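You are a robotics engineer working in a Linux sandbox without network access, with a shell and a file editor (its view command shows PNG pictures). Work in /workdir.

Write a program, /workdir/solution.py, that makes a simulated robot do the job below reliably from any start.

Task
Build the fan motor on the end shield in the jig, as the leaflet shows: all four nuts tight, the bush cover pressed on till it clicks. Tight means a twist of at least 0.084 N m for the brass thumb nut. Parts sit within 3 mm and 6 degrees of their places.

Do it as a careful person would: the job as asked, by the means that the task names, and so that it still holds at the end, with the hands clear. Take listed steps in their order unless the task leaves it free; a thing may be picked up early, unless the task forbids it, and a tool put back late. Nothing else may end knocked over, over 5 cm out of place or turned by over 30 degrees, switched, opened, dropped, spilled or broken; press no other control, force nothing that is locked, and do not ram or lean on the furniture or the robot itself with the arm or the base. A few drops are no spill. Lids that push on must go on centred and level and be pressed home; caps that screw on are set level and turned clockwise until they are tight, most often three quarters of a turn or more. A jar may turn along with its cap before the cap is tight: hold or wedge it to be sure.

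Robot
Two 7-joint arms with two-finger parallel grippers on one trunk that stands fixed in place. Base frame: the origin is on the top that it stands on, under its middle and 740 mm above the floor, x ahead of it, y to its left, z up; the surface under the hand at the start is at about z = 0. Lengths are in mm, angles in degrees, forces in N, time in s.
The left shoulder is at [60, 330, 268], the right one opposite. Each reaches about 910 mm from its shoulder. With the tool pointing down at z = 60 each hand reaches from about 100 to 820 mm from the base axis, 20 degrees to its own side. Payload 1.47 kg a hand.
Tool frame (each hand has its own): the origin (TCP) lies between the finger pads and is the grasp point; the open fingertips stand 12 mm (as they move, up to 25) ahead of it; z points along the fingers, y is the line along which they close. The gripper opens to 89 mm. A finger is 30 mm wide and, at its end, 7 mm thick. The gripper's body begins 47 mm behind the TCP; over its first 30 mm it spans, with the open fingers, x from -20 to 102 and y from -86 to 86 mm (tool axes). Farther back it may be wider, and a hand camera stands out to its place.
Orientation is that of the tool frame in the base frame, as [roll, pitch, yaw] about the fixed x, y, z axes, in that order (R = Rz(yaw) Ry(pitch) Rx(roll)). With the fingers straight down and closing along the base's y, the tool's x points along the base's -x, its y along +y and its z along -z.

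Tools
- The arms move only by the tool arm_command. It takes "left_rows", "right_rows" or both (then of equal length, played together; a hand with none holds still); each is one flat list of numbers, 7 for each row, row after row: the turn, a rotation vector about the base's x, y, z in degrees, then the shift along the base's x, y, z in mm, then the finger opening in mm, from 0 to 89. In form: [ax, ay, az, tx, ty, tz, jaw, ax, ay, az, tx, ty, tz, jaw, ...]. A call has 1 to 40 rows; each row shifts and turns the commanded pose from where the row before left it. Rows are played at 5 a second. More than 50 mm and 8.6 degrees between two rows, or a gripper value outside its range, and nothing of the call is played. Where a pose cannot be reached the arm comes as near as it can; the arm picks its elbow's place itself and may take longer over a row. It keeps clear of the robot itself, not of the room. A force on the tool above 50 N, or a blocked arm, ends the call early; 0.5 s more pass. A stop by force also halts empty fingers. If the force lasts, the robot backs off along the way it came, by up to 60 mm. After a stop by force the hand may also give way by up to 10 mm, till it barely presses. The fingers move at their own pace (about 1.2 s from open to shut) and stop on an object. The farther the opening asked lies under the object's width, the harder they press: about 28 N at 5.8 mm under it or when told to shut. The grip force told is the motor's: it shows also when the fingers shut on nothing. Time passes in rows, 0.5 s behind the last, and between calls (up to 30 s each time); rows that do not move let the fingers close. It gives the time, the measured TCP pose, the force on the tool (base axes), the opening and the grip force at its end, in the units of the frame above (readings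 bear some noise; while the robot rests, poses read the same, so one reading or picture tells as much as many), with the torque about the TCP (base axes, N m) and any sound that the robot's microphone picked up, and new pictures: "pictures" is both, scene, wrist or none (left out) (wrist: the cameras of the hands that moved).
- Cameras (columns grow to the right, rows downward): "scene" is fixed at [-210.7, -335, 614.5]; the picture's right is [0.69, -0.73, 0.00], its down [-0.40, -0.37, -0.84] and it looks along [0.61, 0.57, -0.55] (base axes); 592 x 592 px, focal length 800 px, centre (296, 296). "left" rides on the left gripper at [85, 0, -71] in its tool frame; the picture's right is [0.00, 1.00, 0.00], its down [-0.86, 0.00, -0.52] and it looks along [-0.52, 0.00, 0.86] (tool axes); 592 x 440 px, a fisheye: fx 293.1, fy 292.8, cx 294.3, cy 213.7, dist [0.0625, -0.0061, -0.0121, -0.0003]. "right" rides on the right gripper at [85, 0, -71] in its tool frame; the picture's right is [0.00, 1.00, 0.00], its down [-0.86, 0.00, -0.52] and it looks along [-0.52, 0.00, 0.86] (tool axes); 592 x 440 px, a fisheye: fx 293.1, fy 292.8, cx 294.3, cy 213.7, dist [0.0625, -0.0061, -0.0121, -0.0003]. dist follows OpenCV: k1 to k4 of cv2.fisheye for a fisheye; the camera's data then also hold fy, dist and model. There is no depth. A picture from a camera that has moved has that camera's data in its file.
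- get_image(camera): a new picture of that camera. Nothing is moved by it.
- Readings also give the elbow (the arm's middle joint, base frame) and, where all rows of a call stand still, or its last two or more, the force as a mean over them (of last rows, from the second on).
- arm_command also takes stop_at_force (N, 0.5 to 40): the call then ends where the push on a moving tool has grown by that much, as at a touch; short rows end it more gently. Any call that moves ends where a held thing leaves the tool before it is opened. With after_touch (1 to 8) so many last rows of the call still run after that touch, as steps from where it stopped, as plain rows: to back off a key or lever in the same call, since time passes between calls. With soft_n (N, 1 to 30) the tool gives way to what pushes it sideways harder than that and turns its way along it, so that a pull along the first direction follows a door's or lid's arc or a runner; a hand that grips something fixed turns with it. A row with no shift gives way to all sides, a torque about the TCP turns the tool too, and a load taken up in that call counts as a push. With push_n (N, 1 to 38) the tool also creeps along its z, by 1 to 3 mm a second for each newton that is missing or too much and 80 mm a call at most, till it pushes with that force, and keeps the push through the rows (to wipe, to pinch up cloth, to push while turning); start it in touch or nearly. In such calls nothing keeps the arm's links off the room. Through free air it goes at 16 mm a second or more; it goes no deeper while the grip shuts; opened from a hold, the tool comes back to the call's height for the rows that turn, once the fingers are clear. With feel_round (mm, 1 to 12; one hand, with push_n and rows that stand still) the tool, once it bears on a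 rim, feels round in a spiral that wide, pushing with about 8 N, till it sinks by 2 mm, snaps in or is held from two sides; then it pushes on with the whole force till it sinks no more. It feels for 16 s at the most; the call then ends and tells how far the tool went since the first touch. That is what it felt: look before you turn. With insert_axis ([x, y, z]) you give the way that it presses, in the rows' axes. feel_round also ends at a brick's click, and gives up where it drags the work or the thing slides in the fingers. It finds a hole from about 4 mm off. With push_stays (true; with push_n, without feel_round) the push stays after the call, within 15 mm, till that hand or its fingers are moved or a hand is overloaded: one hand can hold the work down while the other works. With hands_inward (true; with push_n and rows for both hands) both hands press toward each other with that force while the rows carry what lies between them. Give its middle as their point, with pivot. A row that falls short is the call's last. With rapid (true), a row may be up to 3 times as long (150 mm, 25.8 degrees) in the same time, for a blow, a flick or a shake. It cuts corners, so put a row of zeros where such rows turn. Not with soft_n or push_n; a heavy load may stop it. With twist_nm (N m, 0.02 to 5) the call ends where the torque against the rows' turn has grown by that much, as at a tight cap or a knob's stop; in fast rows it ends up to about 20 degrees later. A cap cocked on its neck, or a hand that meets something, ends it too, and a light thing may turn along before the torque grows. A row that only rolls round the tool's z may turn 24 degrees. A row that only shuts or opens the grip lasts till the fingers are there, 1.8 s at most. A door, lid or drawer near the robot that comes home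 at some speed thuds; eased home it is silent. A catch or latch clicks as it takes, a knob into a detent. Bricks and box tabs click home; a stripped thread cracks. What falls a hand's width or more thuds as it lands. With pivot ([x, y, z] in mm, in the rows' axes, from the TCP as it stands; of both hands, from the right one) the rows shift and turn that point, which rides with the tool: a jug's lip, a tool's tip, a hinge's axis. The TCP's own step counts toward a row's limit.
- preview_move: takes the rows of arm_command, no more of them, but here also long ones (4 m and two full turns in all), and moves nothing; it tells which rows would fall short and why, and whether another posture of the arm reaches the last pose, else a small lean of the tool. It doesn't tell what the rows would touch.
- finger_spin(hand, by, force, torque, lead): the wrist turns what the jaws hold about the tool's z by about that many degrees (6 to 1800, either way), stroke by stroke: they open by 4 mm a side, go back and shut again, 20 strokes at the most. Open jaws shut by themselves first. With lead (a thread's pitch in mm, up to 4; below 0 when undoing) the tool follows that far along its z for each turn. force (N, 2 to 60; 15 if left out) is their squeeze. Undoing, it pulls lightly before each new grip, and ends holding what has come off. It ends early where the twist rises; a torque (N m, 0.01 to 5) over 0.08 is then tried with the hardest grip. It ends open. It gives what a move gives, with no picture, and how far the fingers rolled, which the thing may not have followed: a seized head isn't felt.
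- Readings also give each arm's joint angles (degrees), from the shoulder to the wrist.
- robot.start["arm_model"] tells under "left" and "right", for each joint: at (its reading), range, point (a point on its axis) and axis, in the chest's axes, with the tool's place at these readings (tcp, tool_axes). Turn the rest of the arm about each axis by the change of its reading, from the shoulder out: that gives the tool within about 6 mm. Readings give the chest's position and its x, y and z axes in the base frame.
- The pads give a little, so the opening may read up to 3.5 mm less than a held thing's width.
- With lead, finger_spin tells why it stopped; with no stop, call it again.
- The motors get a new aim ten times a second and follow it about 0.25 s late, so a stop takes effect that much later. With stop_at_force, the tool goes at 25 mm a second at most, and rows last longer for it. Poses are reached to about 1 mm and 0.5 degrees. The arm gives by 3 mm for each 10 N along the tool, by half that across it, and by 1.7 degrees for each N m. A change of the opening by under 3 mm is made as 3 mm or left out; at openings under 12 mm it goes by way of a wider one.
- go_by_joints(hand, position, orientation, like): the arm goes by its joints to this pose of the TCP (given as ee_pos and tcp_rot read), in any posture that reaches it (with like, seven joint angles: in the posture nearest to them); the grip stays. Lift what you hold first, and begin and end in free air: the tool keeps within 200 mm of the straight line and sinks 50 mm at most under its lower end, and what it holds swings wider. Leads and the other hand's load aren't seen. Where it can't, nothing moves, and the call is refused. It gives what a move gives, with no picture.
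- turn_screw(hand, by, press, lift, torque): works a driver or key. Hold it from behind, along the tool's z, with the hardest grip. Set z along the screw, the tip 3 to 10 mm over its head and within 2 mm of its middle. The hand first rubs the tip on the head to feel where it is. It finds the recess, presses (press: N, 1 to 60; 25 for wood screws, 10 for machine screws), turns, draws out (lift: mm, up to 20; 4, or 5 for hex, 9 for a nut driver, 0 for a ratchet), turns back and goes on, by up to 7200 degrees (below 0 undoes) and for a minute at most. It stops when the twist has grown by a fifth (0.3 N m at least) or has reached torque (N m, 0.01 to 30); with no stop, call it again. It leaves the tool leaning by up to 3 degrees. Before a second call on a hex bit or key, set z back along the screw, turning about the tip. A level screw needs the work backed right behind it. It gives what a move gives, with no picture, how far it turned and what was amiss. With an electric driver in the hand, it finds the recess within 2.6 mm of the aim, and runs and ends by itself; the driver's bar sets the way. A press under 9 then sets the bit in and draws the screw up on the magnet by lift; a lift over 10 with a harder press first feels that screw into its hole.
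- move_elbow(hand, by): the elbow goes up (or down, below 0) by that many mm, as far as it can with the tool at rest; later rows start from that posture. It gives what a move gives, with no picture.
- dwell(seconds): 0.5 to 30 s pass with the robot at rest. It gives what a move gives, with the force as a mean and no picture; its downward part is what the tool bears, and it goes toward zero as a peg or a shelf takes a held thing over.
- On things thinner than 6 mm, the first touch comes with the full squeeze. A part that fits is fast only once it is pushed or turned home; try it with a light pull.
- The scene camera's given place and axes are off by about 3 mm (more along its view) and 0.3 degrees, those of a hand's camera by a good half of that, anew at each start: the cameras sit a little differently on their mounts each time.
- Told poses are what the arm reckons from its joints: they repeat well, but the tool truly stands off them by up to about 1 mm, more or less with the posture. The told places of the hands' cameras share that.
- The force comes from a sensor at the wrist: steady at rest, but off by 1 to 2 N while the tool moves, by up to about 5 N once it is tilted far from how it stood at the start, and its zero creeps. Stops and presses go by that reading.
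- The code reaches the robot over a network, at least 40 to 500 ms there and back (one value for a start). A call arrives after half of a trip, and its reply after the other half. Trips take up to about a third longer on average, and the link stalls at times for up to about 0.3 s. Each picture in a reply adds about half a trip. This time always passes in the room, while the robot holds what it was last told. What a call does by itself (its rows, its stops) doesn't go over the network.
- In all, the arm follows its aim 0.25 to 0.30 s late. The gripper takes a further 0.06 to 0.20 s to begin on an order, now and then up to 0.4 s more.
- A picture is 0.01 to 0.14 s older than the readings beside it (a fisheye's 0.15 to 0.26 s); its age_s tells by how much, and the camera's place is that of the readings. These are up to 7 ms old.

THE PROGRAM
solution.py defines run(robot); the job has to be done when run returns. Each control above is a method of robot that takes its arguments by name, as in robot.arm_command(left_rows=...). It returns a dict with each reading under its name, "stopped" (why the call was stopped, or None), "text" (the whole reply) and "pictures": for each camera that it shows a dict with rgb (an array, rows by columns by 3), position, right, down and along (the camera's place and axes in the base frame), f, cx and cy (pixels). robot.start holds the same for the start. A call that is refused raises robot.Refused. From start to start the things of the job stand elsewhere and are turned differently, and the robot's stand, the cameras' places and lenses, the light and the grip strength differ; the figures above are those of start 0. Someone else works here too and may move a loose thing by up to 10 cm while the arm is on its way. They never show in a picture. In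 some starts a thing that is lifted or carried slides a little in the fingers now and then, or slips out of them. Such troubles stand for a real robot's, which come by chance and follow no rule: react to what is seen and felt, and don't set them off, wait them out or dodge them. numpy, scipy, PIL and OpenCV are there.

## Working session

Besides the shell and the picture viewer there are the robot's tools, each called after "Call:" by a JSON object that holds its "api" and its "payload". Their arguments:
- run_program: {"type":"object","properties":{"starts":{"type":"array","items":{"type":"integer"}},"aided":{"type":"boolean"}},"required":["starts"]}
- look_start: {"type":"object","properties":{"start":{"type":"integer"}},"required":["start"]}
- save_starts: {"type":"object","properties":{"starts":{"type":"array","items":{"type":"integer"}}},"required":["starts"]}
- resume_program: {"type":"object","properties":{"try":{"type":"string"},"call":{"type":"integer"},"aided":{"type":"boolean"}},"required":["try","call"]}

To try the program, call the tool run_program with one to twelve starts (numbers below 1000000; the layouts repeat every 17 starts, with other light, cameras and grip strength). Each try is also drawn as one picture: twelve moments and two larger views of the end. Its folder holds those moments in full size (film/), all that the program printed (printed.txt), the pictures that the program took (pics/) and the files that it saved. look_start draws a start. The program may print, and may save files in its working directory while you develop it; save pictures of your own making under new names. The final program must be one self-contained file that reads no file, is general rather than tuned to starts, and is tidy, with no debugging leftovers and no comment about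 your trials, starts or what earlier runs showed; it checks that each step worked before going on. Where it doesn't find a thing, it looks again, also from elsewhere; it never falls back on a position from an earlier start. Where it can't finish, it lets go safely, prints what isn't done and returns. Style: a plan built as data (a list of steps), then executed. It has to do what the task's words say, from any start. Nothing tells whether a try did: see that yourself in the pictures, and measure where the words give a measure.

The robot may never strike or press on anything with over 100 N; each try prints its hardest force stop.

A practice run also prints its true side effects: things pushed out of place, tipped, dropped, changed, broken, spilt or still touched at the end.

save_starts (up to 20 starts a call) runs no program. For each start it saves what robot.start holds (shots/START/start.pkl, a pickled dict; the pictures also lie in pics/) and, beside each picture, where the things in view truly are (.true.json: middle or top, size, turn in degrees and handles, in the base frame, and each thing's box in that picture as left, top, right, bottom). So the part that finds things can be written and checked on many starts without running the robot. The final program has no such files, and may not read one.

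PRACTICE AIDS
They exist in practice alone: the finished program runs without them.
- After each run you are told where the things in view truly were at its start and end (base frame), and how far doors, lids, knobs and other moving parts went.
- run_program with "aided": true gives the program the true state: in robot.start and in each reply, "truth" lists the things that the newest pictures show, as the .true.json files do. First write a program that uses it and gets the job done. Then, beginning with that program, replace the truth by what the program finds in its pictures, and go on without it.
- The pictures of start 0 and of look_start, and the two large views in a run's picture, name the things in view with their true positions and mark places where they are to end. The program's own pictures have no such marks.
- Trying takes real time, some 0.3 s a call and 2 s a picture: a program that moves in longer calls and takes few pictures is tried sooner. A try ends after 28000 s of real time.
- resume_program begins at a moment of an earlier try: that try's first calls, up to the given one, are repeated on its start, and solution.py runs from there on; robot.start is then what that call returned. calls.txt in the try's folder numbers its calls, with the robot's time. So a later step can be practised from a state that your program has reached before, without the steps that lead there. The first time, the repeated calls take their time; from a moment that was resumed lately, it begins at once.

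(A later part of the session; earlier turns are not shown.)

```bash
cd /workdir; wc src/*.py; cat src/d_arm.py
```

```text
  226  1046  8540 src/a_geometry.py
  128   899  6603 src/b_models.py
  321  2116 18015 src/c_vision.py
  245  1420 12170 src/d_arm.py
  181  1150 10003 src/e_bench.py
  373  1877 17573 src/f_job.py
 1474  8508 72904 total
# ---------------------------------------------------------------- the arms

@dataclass(frozen=True, eq=False)
class Hold:
    """A thing in the fingers."""
    load: Thing             # in tool axes
    width: float
    lean: float             # of the hand, when the thing is as it was found
    useful: bool            # it can be fitted or stood up from this hold, not only shifted

    @property
    def upright_lean(self):
        axis = self.load.pose[:3, 2]
        return bearing((-axis[2], axis[0]))

    def bringing(self, place, facing, lean):
        """The hand's pose with the thing's foot over a place, and its lowest point at that height."""
        turned = hand_pose((0, 0, 0), facing, lean)
        thing = self.load.moved(turned)
        return frame(np.subtract(place, (*thing.pose[:2, 3], thing.bounds[0][2]))) @ turned


def hold_of(thing, turn, lean, aside, depth, useful):
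    """The hold with the hand turned so far from the thing's long way, and the thing so far from the
    pads' middle line and their end. The pads stay clear of the bench."""
    part = thing.part
    bulk = wireframe(part.shape[-1:] if part is ROTOR and thing.upright else part.shape[:1])
    height = part.grip + depth if thing.upright else bulk[:, 2].mean()
    way = thing.pose[:3, 2 if thing.lying else 1]
    hand = hand_pose(apply(thing.pose, (0, 0, height)), bearing(way) + turn, lean)
    width = np.ptp(apply(inv(hand) @ thing.pose, bulk)[:, 1])
    tips = reach_of_tips(width)
    hand = hand @ frame((-aside, 0, depth - tips))
    lift = max(0, 1.8 - apply(hand, [(-15, 0, tips), (15, 0, tips)])[:, 2].min())
    load = thing.moved(inv(raised(hand, lift)))
    if np.ptp(load.points[:, 1]) < 70 and (useful or lift < (8 if thing.lying and not aside else 2.5)):
        return Hold(load, width, lean, useful)
    return None


def holds(thing, useful):
    """Ways to take a thing as it rests, the handiest first."""
    turns = (0, 180, 90, 270) if thing.lying else (0, 90) if thing.part.symmetry == 180 else (0,)
    if not useful:
        leans = sorted(range(-40, 51, 10), key=abs)
        ways = [(turn, lean, aside, 5) for lean in leans for turn in turns
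                for aside in sorted((0, -10.5, 10.5), key=lambda aside: abs(aside + 0.4 * lean))]
    elif thing.upright:
        ways = [(turn, 0, 0, 0) for turn in turns]
    else:
        ways = [(0, -20, 0, 8) if thing.part is ROTOR else (0, 0, -11, 8)]
    return [hold for way in ways if (hold := hold_of(thing, *way, useful))]


class Arm:
    """A stance of an arm is the azimuth and the radius of the TCP from the arm's base, its height,
    the twist of the hand from that azimuth, and the hand's lean. Its pose is the one measured;
    its aim is the one commanded, from which rows count."""

    def __init__(self, robot, name):
        self.robot, self.name = robot, name
        self.side = 1 if name == "left" else -1
        self.base = np.array([60, 330 * self.side, 0])
        self.mount = CAMERA
        self.home = None
        self.hold = None
        self.jaw = 88
        self.barred = []        # poses that the arm has turned out not to reach
        self.read(robot.start)

    def read(self, reply):
        turn = Rotation.from_euler("xyz", reply[f"{self.name}_tcp_rot"], degrees=True)
        self.pose = self.aim = frame(reply[f"{self.name}_ee_pos"], turn.as_rotvec(degrees=True))
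        self.width = reply[f"{self.name}_width"]
        self.squeeze = reply[f"{self.name}_finger_force"]
        self.joints = reply[f"{self.name}_joint angles"]
        self.elbow = reply[f"{self.name}_elbow"]
        self.borne = reply[f"{self.name}_contact_force"][2]
        return reply

    @property
    def load(self):
        return self.hold.load.moved(self.pose)

    @property
    def elbow_aside(self):
        """How far the elbow stands out of the upright plane through the shoulder and the wrist."""
        return abs(np.cross(unit((apply(self.pose, WRIST_POINT) - self.base) * (1, 1, 0)), self.elbow - self.base)[2])

    def pose_at(self, azimuth, radius, height, twist=0, lean=0):
        return hand_pose(self.base + radius * heading(azimuth) + (0, 0, height), azimuth + twist, lean)

    def stance(self, pose):
        way = pose[:3, 3] - self.base
        twist = wrap(bearing(pose[:3, 1]) + 90 - bearing(way))
        if pose is self.pose:
            twist += 360 * round((self.side * self.joints[6] - twist) / 360)
        return np.array([bearing(way), norm(way[:2]), way[2], twist, bearing((-pose[2, 2], pose[2, 0]))])

    def swing(self, *stances):
        """Poses along the way through these stances."""
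        return [self.pose_at(*stance) for start, end in pairwise(stances) for stance in np.linspace(start, end, 12)]

    def stretches_to(self, pose, margin=0):
        to_shoulder = apply(inv(pose), self.base + SHOULDER) - WRIST_POINT
        span = np.hypot(norm(to_shoulder[:2]) - CRANK, to_shoulder[2])
        return apply(pose, WRIST_POINT)[2] > 85 and 104 + 3 * margin < span < 635

    def reaches(self, pose, margin):
        azimuth, _, _, twist, _ = self.stance(pose)
        behind_post = any(x < 50 and y * self.side < 0 for x, y, _ in apply(pose, [(0, 0, 0), WRIST_POINT]))
        from_other_base = apply(pose, [WRIST_POINT, CAMERA[:3, 3]]) - self.base * (1, -1, 1)
        return (abs(azimuth) < 170 and abs(twist) <= 145 - 2 * margin and not behind_post
                and norm(from_other_base[:, :2], axis=1).min() > min(65 * margin, 210)
                and self.stretches_to(pose, margin) and all(stride(pose, other) > 5 for other in self.barred))

    def posture(self, pose):
        """The joint angles that give a pose with the elbow straight up."""
        tool = pose[:3, [2, 1, 0]] * (1, -1, 1)
        wrist = apply(pose, WRIST_POINT) - self.base - SHOULDER
        ahead = wrist
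        for _ in range(10):
            point = wrist - CRANK * unit(ahead - tool[:, 0] * (ahead @ tool[:, 0]))
            azimuth, slope, span = bearing(point), bearing((norm(point[:2]), point[2])), norm(point)
            upper = slope + corner(UPPER_ARM, span, FOREARM) + 10.2
            lower = slope - corner(FOREARM, span, UPPER_ARM) - 12.7
            forearm = Rotation.from_euler("ZY", (azimuth, -lower), degrees=True).as_matrix()
            ahead = forearm[:, 0]
        roll, bend, spin = Rotation.from_matrix(forearm.T @ tool).as_euler("XYX", degrees=True)
        return [-self.side * azimuth, 90 - upper, 0, upper - lower, -self.side * roll, bend, -self.side * spin]

    def elbow_at(self, pose):
        """About where the elbow stands when it is straight up."""
        wrist = apply(pose, WRIST_POINT) - self.base - SHOULDER
        span = norm(wrist[:2]) - CRANK, wrist[2]
        ahead, up, _ = UPPER_ARM * heading(bearing(span) + corner(UPPER_ARM, norm(span), FOREARM))
        return self.base + SHOULDER + ahead * heading(bearing(wrist)) + (0, 0, up)

    def rows(self, poses, opening):
        """The argument that takes this arm through the poses."""
        rows = [[*Rotation.from_matrix(end[:3, :3] @ start[:3, :3].T).as_rotvec(degrees=True),
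                 *(end - start)[:3, 3], opening] for start, end in pairwise([self.aim, *poses])]
        return {f"{self.name}_rows": np.round(rows, 3).ravel().tolist()}

    def previews(self, poses, opening):
        """Whether the robot says that it can go through these poses."""
        picks = np.linspace(0, len(poses) - 1, min(len(poses), 40)).round().astype(int)
        reply = self.robot.preview_move(**self.rows([poses[pick] for pick in picks], opening))
        return "fall short" not in reply["text"]

    def check(self, reply):
        """Reads a move's reply, and finds out whether the held thing is lost."""
        self.read(reply)
        if self.hold and (self.width < self.hold.width - 5 or self.squeeze < 0.3):
            name, self.hold = self.hold.load.part.name, None
            raise Trouble(f"the {name} is not in the fingers")
        return reply

    def play(self, poses, **options):
        reply = self.check(self.robot.arm_command(**self.rows(poses, self.jaw), **options))
        if not reply["stopped"] and "push_n" not in options and stride(self.pose, poses[-1]) < 2.5:
            self.aim = poses[-1]
        return reply

    def rest(self, rows, **options):
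        return self.play([self.aim] * rows, **options)

    def follow(self, poses, step=40, touch=None):
        """Goes along the poses. Tells whether it came to their end without a touch of that force."""
        options = {"stop_at_force": touch} if touch else {}
        for _ in range(5):
            poses = glide([self.aim, *poses], step)[1:]
            stopped = self.play(poses[:40], **options)["stopped"]
            if stopped and "left the tool" not in stopped:
                if touch:
                    return False
                raise Trouble(f"the {self.name} arm was stopped: {stopped}")
            if not stopped and len(poses) <= 40 and stride(self.pose, poses[-1]) < 5:
                return True
            poses = poses[np.argmin([stride(self.pose, pose) for pose in poses[:40]]):]
        self.barred.append(poses[-1])
        raise Trouble(f"the {self.name} arm does not get there")

    def rise(self, height, step=15):
        self.follow([raised(self.aim, height)], step)

    def grip(self, opening):
        self.jaw = min(opening, 88)
        self.rest(1)

    def close(self, opening):
        """Shuts the fingers on a thing, and waits until they are at rest."""
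        self.grip(opening)
        for _ in range(5):
            before = self.width
            self.rest(3)
            if abs(self.width - before) < 0.7:
                return

    def let_go(self, slack):
        thing, width, self.hold = self.load, self.hold.width, None
        self.grip(width + slack)
        return thing

    def raise_elbow(self):
        self.check(self.robot.move_elbow(hand=self.name, by=200))

    def go_by_joints(self, pose):
        orientation = Rotation.from_matrix(pose[:3, :3]).as_euler("xyz", degrees=True)
        reply = self.check(self.robot.go_by_joints(hand=self.name, position=pose[:3, 3].tolist(),
                                                   orientation=orientation.tolist(), like=self.posture(pose)))
        if stride(self.pose, pose) > 15:
            raise Trouble(f"the {self.name} arm was stopped: {reply['stopped']}")
        if stride(self.pose, pose) < 2.5:
            self.aim = pose

    def sweep(self, stances):
        """Goes through the stances. Where the hand turns, it goes by the joints, so that the elbow stays up,
        in hops short enough to keep to the way."""
        for start, end in pairwise(stances):
            azimuth, radius, height, twist, lean = abs(end - start)
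            if azimuth + twist + lean > 12:
                leaning = max(abs(start[4]), abs(end[4]))
                hops = max(azimuth / 60, np.hypot(radius, height) / 130, twist * leaning / 1700, lean / 20)
                for stance in np.linspace(start, end, int(hops) + 2)[1:]:
                    self.go_by_joints(self.pose_at(*stance))
            elif stride(self.pose, self.pose_at(*end)) > 2:
                self.follow([self.pose_at(*end)])

    def shoot(self):
        return self.rest(2, pictures="wrist")["pictures"][self.name], self.pose, self.width

    def look(self):
        return View(*self.shoot(), self.mount)

    def calibrate(self, shots, jig):
        """Finds how the camera sits on its mount: what that is off by shifts the jig another way in each shot."""
        for spread in (4, 3, 1.5):
            effects, shifts = [0.05 * np.eye(5)], [np.zeros(5)]
            for view in (View(*shot, self.mount) for shot in shots):
                seen, share = view.fit(jig, (spread, spread, spread, 0, 0, 1), [view.hand])
                effects.append(share ** 2 * np.c_[view.tool[:3, :3], np.eye(3, 2)])
                shifts.append(share ** 2 * (seen.pose - jig.pose)[:3, 3])
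            error = np.linalg.lstsq(np.vstack(effects), np.concatenate(shifts), rcond=None)[0]
            self.mount, jig = frame(-error[:3]) @ self.mount, jig.moved(frame((*error[3:], 0)))
```

```bash
cd /workdir; cat src/e_bench.py
```

```text
# ---------------------------------------------------------------- the bench, and ways to move about on it

WRIST = (Round(60, -60, 200),)
ELBOW = 105                 # the room that an elbow needs round it
OPENING = 12                # how much wider than a thing the fingers come down on it


@dataclass(frozen=True, eq=False)
class Move:
    """An arm takes a thing at one pose and lets it go at another."""
    arm: Arm
    hold: Hold
    grasp: np.ndarray
    release: np.ndarray


def above(grasp, hold):
    """The grasp, drawn back until the fingers are well clear of the thing."""
    return grasp @ frame((0, 0, hold.load.bounds[0][2] - 55))


class Bench:
    """Keeps track of what stands where."""

    def __init__(self, arms, jig, leaflet, parts):
        self.arms = arms
        places = ((ROBOT, np.eye(4)), (RACK + WALLS + BEYOND_BENCH, jig), (LEAFLET, leaflet))
        self.room = [Body((solid,), pose) for shape, pose in places for solid in shape]
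        self.walls = Body(WALLS, jig)
        self.motor = Body(JIG + REAR_SHIELD, jig)
        self.rings = [Thing(part.shape, jig @ frame(place), part) for part, place in RINGS_ON_POSTS]
        self.loose = list(self.rings)
        self.unfitted = list(parts)

    def of_kind(self, part):
        return [thing for thing in self.loose if thing.part is part]

    def missing(self):
        parts = list(self.unfitted)
        for thing in self.loose:
            if thing.part in parts:
                parts.remove(thing.part)
        return parts

    def notice(self, views):
        """Forgets the things that these pictures show to be gone, and adds the missing ones that they show."""
        searches = [Search(view, [*self.room, self.motor, *self.rings]) for view in views]
        self.loose = [thing for thing in self.loose if not any(search.misses(thing) for search in searches)]
        self.loose += identify(searches, self.missing(), self.loose)

    def inspect(self, view, thing):
        """Where exactly a thing is, by a picture from close by; None if it is not there."""
        self.loose.remove(thing)
        if not thing.on_post:
            self.notice([view])
        near = [new for new in self.of_kind(thing.part) if norm(new.middle - thing.middle) < 20]
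        seen, score = examine(view, near[0] if near else thing, thing)
        if score < 0.3:
            return None
        if seen.lying:
            seen = max(seen.twins(), key=lambda twin: twin.pose[:3, 2] @ thing.pose[:3, 2])
        seen = replace(seen, ends_known=thing.ends_known and seen.pose[:3, 2] @ thing.pose[:3, 2] > 0.8)
        self.loose = [other for other in self.loose if other not in near[:1]] + [seen]
        return seen

    def build(self, step):
        shape = self.motor.shape + tuple(solid.shifted(*step.seat) for solid in step.part.shape)
        self.motor = Body(shape, self.motor.pose)
        self.unfitted.remove(step.part)

    def is_clear(self, movers, margin, but=None):
        bodies = [body for body in (self.motor, *self.loose, *self.room) if body is not but]
        return all(mover.clears(body, margin) for mover in movers for body in bodies)

    def admits(self, arm, pose, opening, margin, but=None):
        """Whether an arm may have its hand at that pose."""
        movers = [Body(hand_shape(round(opening)), pose)]
        wrist = apply(pose, WRIST_POINT)
        if wrist[2] < 200:
            movers.append(Body(WRIST, frame(wrist)))
        return (movers[0].bounds[0][2] > 1 and self.walls.distance(arm.elbow_at(pose)) > ELBOW
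                and self.is_clear(movers, margin, but))

    def routes(self, arm, goal):
        """Clear ways to a pose as lists of stances: up, across and down, the lowest first. They keep further
        off things away from their ends."""
        start, end = arm.stance(arm.pose), arm.stance(goal)

        def passable(pose):
            margin = min(12, 1.5 + 0.2 * min(apart(pose, other) + 2 * turn_between(pose, other)
                                             for other in (arm.pose, goal)))
            loads = [arm.hold.load.moved(pose)] if arm.hold else []
            return (arm.stretches_to(pose) and self.admits(arm, pose, arm.width, margin)
                    and self.is_clear(loads, margin) and all(load.bounds[0][2] > margin for load in loads))

        def climb(stance, height, detour, low):
            azimuth, radius, z, twist, lean = stance
            bend = (azimuth, detour, z, twist, lean) if low else (azimuth, radius, max(z, height), twist, lean)
            top = (azimuth, detour or radius, max(z, height), twist, min(lean, 0) if detour is None else 0)
            return [stance, np.array(bend), np.array(top)]

        def routes_by(*manner):
            for height in range(max(60, int(min(start[2], end[2]))), 370, 25):
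                stances = climb(start, height, *manner) + climb(end, height, *manner)[::-1]
                if all(arm.stretches_to(pose, 14) for pose in arm.swing(*stances[2:4])) and all(
                        passable(pose) for pose in glide(arm.swing(*stances), 15) if stride(pose, arm.pose) > 20):
                    yield stances

        for detour, low in ((None, False), (0, False), (250, False), (400, False), (400, True), (300, True)):
            yield from islice(routes_by(detour, low), 0, 5, 4)

    def grasps(self, arm, thing, hold, margin):
        """The clear poses in which an arm gets this hold of a thing, the least twisted first."""
        poses = [twin.pose @ inv(hold.load.pose) for twin in thing.twins()]
        for grasp in sorted(poses, key=lambda pose: abs(arm.stance(pose)[3])):
            way = glide([grasp, above(grasp, hold), raised(above(grasp, hold), 75)], 20)
            if arm.reaches(above(grasp, hold), margin) and all(
                    arm.reaches(pose, margin) and self.admits(arm, pose, hold.width + OPENING, margin, thing)
                    for pose in way):
                yield grasp

    def lookout(self, release, hold):
        """The pose over the motor from which the camera sees both the held thing and its seat."""
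        rise = self.motor.bounds[1][2] + 20 - hold.load.moved(release).bounds[0][2]
        return raised(release, rise) @ frame((-hold.width / 2 - 10, 0, 0))

    def seatings(self, arm, hold, step, margin):
        """The clear poses in which an arm has the held part in its seat."""
        jig = self.motor.pose
        poses = [hold.bringing(apply(jig, step.seat), bearing(jig[:3, 0]) + facing, 0)
                 for facing in range(0, 360, 90)]
        for release in sorted(poses, key=lambda pose: abs(arm.stance(pose)[3])):
            if abs(wrap(bearing((inv(jig) @ release @ hold.load.pose)[:3, 0]), step.part.symmetry or 1)) > 10:
                continue
            way = (release, raised(release, 50), self.lookout(release, hold))
            hand = Body(hand_shape(round(hold.width + step.slack)), raised(release, step.drop + 2))
            if hand.clears(self.motor, 0.5) and all(
                    arm.reaches(pose, margin) and self.admits(arm, pose, hold.width + OPENING, margin, self.motor)
                    for pose in way):
                yield release

    def is_handy(self, thing, step):
        """Whether an arm can take a thing a stage further from there."""
        return any(next(self.grasps(arm, thing, hold, 10), None) is not None
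                   and (not thing.upright or next(self.seatings(arm, hold, step, 3), None) is not None)
                   for arm in self.arms for hold in holds(thing, True))

    def settings(self, arm, hold, thing, step):
        """The clear poses in which an arm sets the held thing down at a handy spot, tipped up if the hold allows."""
        tips = hold.useful and not thing.upright
        lean = hold.lean if not tips else hold.upright_lean if thing.part is ROTOR else 68
        twists = (60, -60, 90, -90) if tips else (0, 45, -45, 90, -90, 120, -120)
        spots = product(range(-90, 91, 8), range(400 if tips else 280, 530, 40))
        for azimuth, radius in sorted(spots, key=lambda spot: apart(arm.pose_at(*spot, 0), thing.pose)):
            spot = arm.pose_at(azimuth, radius, 0)[:3, 3]
            patch = Body((Round(hold.width / 2, 0, 150),), frame(spot))
            if not (self.is_clear([patch], 30, thing) and all(patch.clears(body, 60) for body in self.room)):
                continue
            for twist in twists:
                release = hold.bringing(spot, azimuth + twist, lean)
                placed = hold.load.moved(release).settled()
                if (all(arm.reaches(pose, 10) and self.admits(arm, pose, hold.width + OPENING, 10, thing)
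                        for pose in (release, raised(release, 30)))
                        and self.is_clear([placed], 20, thing) and self.is_handy(placed, step)):
                    yield release

    def moves(self, arms, things, step):
        """The ways to get one of these things a stage nearer to its seat, the best first. Of like things,
        the one nearest to the motor is taken first, before the motor grows in its way."""
        things = sorted(things, key=lambda thing: (not thing.upright, apart(thing.pose, self.motor.pose)))
        for thing, (useful, margin) in product(things, (*product((True, False), (10, 3)), (True, 2), (False, 2))):
            ends = (thing.pose, self.motor.pose)
            handiest = sorted(arms, key=lambda arm: sum(abs(arm.stance(pose)[1] - 400) for pose in ends))
            for hold, arm in product(holds(thing, useful), handiest):
                for grasp in islice(self.grasps(arm, thing, hold, margin), 2):
                    releases = (self.seatings(arm, hold, step, margin) if useful and thing.upright
                                else self.settings(arm, hold, thing, step))
                    for release in islice(releases, 4):
                        yield thing, Move(arm, hold, grasp, release)
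                        if not arm.reaches(grasp, margin):
                            break
```

```bash
cd /workdir; cat src/f_job.py
```

```text
# ---------------------------------------------------------------- the job

GIVE = 0.25                 # how far the arm gives along the tool, in mm for each newton


class Job:
    def __init__(self, robot):
        self.arms = self.left, self.right = Arm(robot, "left"), Arm(robot, "right")
        self.troubles = (Trouble, robot.Refused)
        self.bench = None
        self.last_seen = frame((300, 0, 0))

    # ------------------------------------------------------------ looking round

    def survey(self, parts):
        """Finds the jig, the leaflet and the parts."""
        shots = {arm: [] for arm in self.arms}
        self.bench = Bench(self.arms, *self.find_furniture(shots), parts)
        for arm in self.arms:
            homes = [arm.pose_at(azimuth * arm.side, 260, 340) for azimuth in range(60, -46, -15)]
            arm.home = next((pose for pose in homes if self.bench.admits(arm, pose, 88, 40)), arm.pose)
            self.park(arm)
        for arm in self.arms:
            outward = [(azimuth * arm.side, radius, 300, 0, 15)
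                       for radius, azimuth in product((330, 260), range(35, -16, -10))]
            shots[arm] += self.shoot(arm, outward, 40)
            azimuth, distance = arm.stance(self.bench.motor.pose)[:2]
            radii = sorted(range(280, 581, 20), key=lambda radius: abs(radius - distance))
            of_jig = [shot for twist in (-90, 0, 90)
                      for shot in self.shoot(arm, [(azimuth, radius, 175, twist) for radius in radii], 15)]
            arm.calibrate(of_jig, self.bench.motor)
            shots[arm] += of_jig
        views = [View(*shot, arm.mount) for arm in self.arms for shot in shots[arm]]
        nearest = min(views, key=lambda view: norm(view.tool[:3, 3] - self.bench.motor.middle))
        self.bench.motor = nearest.fit(self.bench.motor, (3, 3, 0, 0, 0, 1), [nearest.hand])[0]
        self.bench.notice(views)

    def find_furniture(self, shots):
        """The poses of the jig and the leaflet, as seen from high above. An arm stretches as it turns
        inward, which keeps its elbow off the walls."""
        for arm in (self.right, self.left):
            arm.rise(max(5, 345 - arm.pose[2, 3]), 40)
            arm.go_by_joints(arm.pose_at(-15 * arm.side, 270, 340))
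        for azimuths in ((60, 15), (75, 40, 0)):
            for arm, azimuth in product(self.arms, azimuths):
                with suppress(*self.troubles):
                    arm.go_by_joints(arm.pose_at(-azimuth * arm.side, 310 + 1.5 * azimuth, 300, 0, 15))
                shots[arm].append(arm.shoot())
            views = [View(*shot, arm.mount) for arm in self.arms for shot in shots[arm]]
            jig = find_jig(views)
            leaflet = None if jig is None else find_leaflet(views, jig)
            if leaflet is not None:
                return jig, leaflet
        raise Trouble("the jig and the leaflet are not in sight")

    def shoot(self, arm, stances, margin):
        """A shot from the first of these stances that leaves the open hand that much room, as a list."""
        for pose in (arm.pose_at(*stance) for stance in stances):
            if arm.reaches(pose, 3) and self.bench.admits(arm, pose, 88, margin) and self.can_go(arm, 88, pose):
                with suppress(*self.troubles):
                    self.travel(arm, pose, 88)
                    return [arm.shoot()]
        return []

    def find(self, part):
        """The loose things of that kind. Where none is known, looks round the bench and at the rack's posts."""
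        bench = self.bench
        outlooks = [(arm, (azimuth, 330, 280, twist, 10)) for twist in (0, 70, -70)
                    for arm in self.arms for azimuth in range(-90 + twist // 5, 91, 36)]
        outlooks.sort(key=lambda outlook: apart(outlook[0].pose_at(*outlook[1]), self.last_seen))
        for arm, stance in outlooks:
            if bench.of_kind(part):
                break
            for shot in self.shoot(arm, [stance], 30):
                bench.notice([View(*shot, arm.mount)])
        if not bench.of_kind(part):
            bench.loose += [ring for ring in bench.rings if ring.part is part]
        if not bench.of_kind(part):
            raise Trouble(f"the {part.name} is not to be seen")
        return bench.of_kind(part)

    # ------------------------------------------------------------ getting about

    def go(self, arm, goal):
        if arm.elbow_aside > 50:
            arm.raise_elbow()
        with suppress(arm.robot.Refused):
            for route in self.bench.routes(arm, goal):
                if arm.previews(arm.swing(*route), arm.jaw):
                    return arm.sweep(route)
        arm.barred.append(goal)
        raise Trouble(f"the {arm.name} arm has no clear way")

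    def park(self, arm):
        if stride(arm.pose, arm.home) > 10:
            self.go(arm, arm.home)

    def make_way(self, arm):
        for other in self.arms:
            if other is not arm:
                self.park(other)

    def can_go(self, arm, opening, *goals):
        """Asks the robot whether an arm gets through these poses; if not, the last one is barred."""
        self.make_way(arm)
        if arm.previews(arm.swing(*map(arm.stance, (arm.pose, *goals))), min(opening, 88)):
            return True
        arm.barred.append(goals[-1])
        return False

    def travel(self, arm, goal, opening=None):
        self.make_way(arm)
        if opening and abs(opening - arm.jaw) > 1:
            arm.grip(opening)
        self.go(arm, goal)

    # ------------------------------------------------------------ taking and setting down

    def choose(self, arms, things, step):
        for thing, move in islice(self.bench.moves(arms, things, step), 100):
            clear = above(move.grasp, move.hold)
            ways = ((raised(clear, 75), clear, move.grasp), (raised(move.release, 75), move.release))
            if all(self.can_go(move.arm, move.hold.width + OPENING, *way) for way in ways):
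                return thing, move
        raise Trouble(f"the {step.part.name} is out of reach")

    def approach(self, step):
        """Goes over a part of the kind needed, until a picture from there shows exactly where it is."""
        thing = None
        for _ in range(6):
            seen_before = thing is not None
            if not seen_before:
                thing, move = self.choose(self.arms, self.find(step.part), step)
            self.last_seen = thing.pose
            self.travel(move.arm, above(move.grasp, move.hold), move.hold.width + OPENING)
            thing = self.bench.inspect(move.arm.look(), thing)
            if thing is not None:
                thing, move = self.choose([move.arm], [thing], step)
                if seen_before or stride(move.arm.pose, above(move.grasp, move.hold)) < 60:
                    return thing, move
        raise Trouble(f"the {step.part.name} is not clearly seen")

    def fetch(self, step):
        """Gets a part upright into a hand that reaches its seat, shifting it or standing it up first if need be."""
        for _ in range(8):
            thing, move = self.approach(step)
            if not self.take(thing, move):
                continue
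            if move.hold.useful and thing.upright:
                return move
            self.set_down(move.arm, move.release)
        raise Trouble(f"the {step.part.name} does not come to stand")

    def take(self, thing, move):
        """Picks a thing up. A nut that turns out to be the other way round is left for another grasp."""
        arm, hold = move.arm, move.hold
        clear = above(move.grasp, hold)
        self.travel(arm, clear, hold.width + OPENING)
        try:
            if not arm.follow([move.grasp], 4, touch=5):
                raise Trouble(f"the fingers met something at the {thing.part.name}")
            if thing.part is NUT and hold.useful and not thing.ends_known:
                nut = replace(hold.load.moved(move.grasp), ends_known=True)
                if hollowness(arm.look(), nut) > 0.3:
                    self.bench.loose[self.bench.loose.index(thing)] = nut.flipped()
                    return False
            if thing.bounds[1][2] < 4:
                arm.follow([raised(move.grasp, -4)], 0.7, touch=2)
                arm.rise(0.8)
            arm.close(hold.width - 2.2 if thing.part is FELT else 0)
            if not -4.5 < arm.width - hold.width < 2.5 or arm.squeeze < 0.3:
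                arm.grip(hold.width + OPENING)
                raise Trouble(f"the fingers did not close on the {thing.part.name}")
            self.bench.loose.remove(thing)
            along, _, deep = (inv(arm.pose) @ move.grasp)[:3, 3]
            arm.hold = replace(hold, load=hold.load.moved(frame((along, 0, deep))))
            return True
        finally:
            arm.follow([clear], 8)

    def check_load(self, arm):
        """Looks whether the held thing has slid in the fingers, and returns the picture."""
        view = arm.look()
        seen, _ = view.fit(arm.load, (0.3, 0.3, 3, 0, 0, 0), [view.hand], arm.pose)
        slide = (seen.middle - arm.load.middle) @ arm.pose[:3, 2]
        if abs(slide) > 1.2:
            arm.hold = replace(arm.hold, load=arm.hold.load.moved(frame((0, 0, slide))))
        return view

    def set_down(self, arm, release):
        self.travel(arm, raised(release, 30))
        if arm.follow([raised(release, 8)], 5, touch=4):
            arm.follow([raised(release, -3)], 0.7, touch=2)
        self.bench.loose.append(arm.let_go(OPENING).settled())
        self.last_seen = release
        arm.rise(45, 8)

    # ------------------------------------------------------------ fitting

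    def fit(self, step):
        move = self.fetch(step)
        self.insert(move.arm, move.release, step)
        step.finish(self, move.arm, step)
        self.bench.build(step)
        self.withdraw(move.arm)

    def withdraw(self, arm):
        """Rises until the fingers and what they hold are over the motor's top."""
        lowest = min(arm.pose[2, 3] - 25, arm.load.bounds[0][2] if arm.hold else np.inf)
        if lowest < self.bench.motor.bounds[1][2] + 15:
            arm.rise(self.bench.motor.bounds[1][2] + 20 - lowest, 8)

    def height(self, arm, step):
        """How far the held part's foot is over its seat."""
        return arm.load.pose[2, 3] - apply(self.bench.motor.pose, step.seat)[2]

    def insert(self, arm, release, step):
        """Lowers the held part into its seat. One that goes over the shaft first meets the shaft where that leans."""
        bench = self.bench
        self.travel(arm, bench.lookout(release, arm.hold))
        view = self.check_load(arm)
        blockers = [view.hand, arm.load]
        bench.motor, share = view.fit(bench.motor, (1.2, 1.2, 0, 0, 0, 0.5), blockers)
        if share < 0.3:
            raise Trouble("the motor is not clearly seen")
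        jig = bench.motor.pose
        facing = bearing(release[:3, 1]) + 90
        facing -= wrap(facing - bearing(jig[:3, 0]), 90)
        seated = arm.hold.bringing(apply(jig, step.seat), facing, arm.hold.upright_lean)
        entry = raised(seated, step.mouth - step.seat[2])
        bottom = raised(seated, step.drop or -3)
        way = [bottom]
        if step.on_shaft:
            tip, _ = view.fit(Body(SHAFT_TIP, jig), (2, 2, 0, 0, 0, 0), blockers)
            aside = frame((tip.pose - jig)[:3, 3])
            way, entry = [aside @ raised(entry, -4), raised(entry, -11), bottom], aside @ entry
        arm.follow([raised(entry, arm.pose[2, 3] - entry[2, 3])])
        if not arm.follow([raised(entry, 4)], 5, touch=4):
            raise Trouble(f"the {step.part.name} met something over its seat")
        for reach in (2.5, 3.5, 4, None):
            if arm.follow(way, 1.5, touch=4) or self.height(arm, step) < step.rest + 1.2 or not reach:
                break
            arm.rest(3, push_n=step.force, feel_round=reach)
            if self.height(arm, step) < step.rest + 1.2:
                break
            way = [pose for pose in way[:-1] if pose[2, 3] < arm.pose[2, 3] - 3][-1:]
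            way = [*way, bottom] if way else [raised(arm.pose, bottom[2, 3] - arm.pose[2, 3])]
        if self.height(arm, step) > max(step.rest, step.drop) + 2.5 or apart(arm.pose, seated) > 7:
            raise Trouble(f"the {step.part.name} does not go down into its seat")

    def release(self, arm, step):
        arm.let_go(step.slack)

    def touch_top(self, arm, step, opening):
        """Lets the part go and sets the fingertips on its top. Returns the hand's height for when it is home."""
        arm.rise(GIVE * max(arm.borne, 0), 2)
        arm.let_go(step.slack)
        home = apply(self.bench.motor.pose, step.seat)[2] + step.part.height + reach_of_tips(opening)
        arm.rise(home + 9 - arm.pose[2, 3], 8)
        arm.grip(opening)
        arm.follow([raised(arm.pose, -11)], 1, touch=4)
        return home

    def pat_down(self, arm, step):
        home = self.touch_top(arm, step, 19)
        if arm.pose[2, 3] > home + 2.5:
            arm.rest(6, push_n=10)
        if arm.pose[2, 3] > home + 2.5:
            raise Impasse(f"the {step.part.name} does not lie flat")

    def press_home(self, arm, step):
        home = self.touch_top(arm, step, 12)
        for force in (25, 38, 38):
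            arm.rest(6, push_n=force)
            if arm.pose[2, 3] < home + 1.5:
                return
        raise Impasse(f"the {step.part.name} does not go home")

    def snap_on(self, arm, step):
        self.touch_top(arm, step, 16)
        for force in (15, 25, 32, 38, 38):
            if "snap" in str(arm.rest(6, push_n=force).get("heard")):
                return
        raise Impasse(f"the {step.part.name} does not click")

    def screw_tight(self, arm, step):
        arm.hold = None
        for _ in range(5):
            reply = arm.read(arm.robot.finger_spin(hand=arm.name, by=1800, lead=0.7, torque=0.12))
            arm.jaw = arm.width
            if "torque asked for" in (reply["stopped"] or ""):
                return
            if arm.width < 12:
                raise Trouble(f"the {step.part.name} is not on its stud")
        raise Impasse(f"the {step.part.name} does not get tight")

    # ------------------------------------------------------------ when something goes wrong

    def recover(self, step):
        """Gets the hands clear, and sets down what they still hold."""
        for arm in self.arms:
            if stride(arm.pose, arm.home) > 10 and apart(arm.pose, self.bench.motor.pose) < 70:
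                self.withdraw(arm)
            if arm.hold:
                arm.hold = replace(arm.hold, useful=False)
                for release in islice(self.bench.settings(arm, arm.hold, arm.load, step), 30):
                    if self.can_go(arm, arm.hold.width + OPENING, raised(release, 60), release):
                        self.set_down(arm, release)
                        break

    def carry_out(self, step):
        """Fits a part, with fresh tries where something goes wrong."""
        for arm in self.arms:
            arm.barred = []
        for tries_left in reversed(range(8)):
            try:
                self.recover(step)
                return self.fit(step)
            except self.troubles as trouble:
                if not tries_left:
                    raise
                print(f"Trying again: {trouble}.")

    def leave(self, step):
        """Sets down what is still held, and parks the arms as far as they can be."""
        for action, subject in ((self.recover, step), *((self.park, arm) for arm in self.arms)):
            with suppress(*self.troubles):
                action(subject)


@dataclass(frozen=True)
class Step:
    part: Part
    seat: tuple             # where its foot ends, in the jig's axes
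    mouth: float            # the height of its foot when it first meets the motor
    finish: object          # what is done once it is lowered
    on_shaft: bool = False
    rest: float = 0         # how far over its seat it comes to rest by itself
    drop: float = 0         # how far over its seat it is let go, where the fingers have no room
    force: float = 8        # with which it is pushed in
    slack: float = 6        # how far the fingers open


SHAFT_TIP = (Round(3.8, 113, 125.5),)

PLAN = [
    Step(CAPACITOR, (46, 0, 24), 34.5, Job.release),
    Step(BUSH, (0, 0, 25), 29, Job.press_home, force=20),
    Step(FELT, (0, 0, 29), 38, Job.pat_down),
    Step(STATOR, (0, 0, 32), 87, Job.release),
    Step(ROTOR, (0, 0, 26.5), 73, Job.release, slack=10),
    Step(SPACER, (0, 0, 65), 126.5, Job.release, on_shaft=True, drop=6),
    Step(WASHER, (0, 0, 77), 126.5, Job.release, on_shaft=True),
    Step(FRONT_SHIELD, (0, 0, 64), 109.5, Job.release, on_shaft=True),
    *(Step(NUT, (*STUDS[stud], 84), 95, Job.screw_tight, rest=4.5) for stud in (0, 2, 1, 3)),
    Step(BUSH, (0, 0, 85), 126.5, Job.press_home, on_shaft=True, force=20),
    Step(FELT, (0, 0, 89), 98, Job.pat_down),
    Step(COVER, (0, 0, 84), 110, Job.snap_on, on_shaft=True, rest=4),
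    Step(COLLAR, (0, 0, 101), 126.5, Job.release, on_shaft=True),
]


def run(robot):
    job, steps = Job(robot), list(PLAN)
    try:
        job.survey([step.part for step in steps])
        while steps:
            job.carry_out(steps[0])
            del steps[0]
    except (Impasse, *job.troubles) as trouble:
        print(f"Stopped: {trouble}. Not fitted: {', '.join(step.part.name for step in steps)}.")
    if all(arm.home is not None for arm in job.arms):
        job.leave((steps or PLAN)[0])
```

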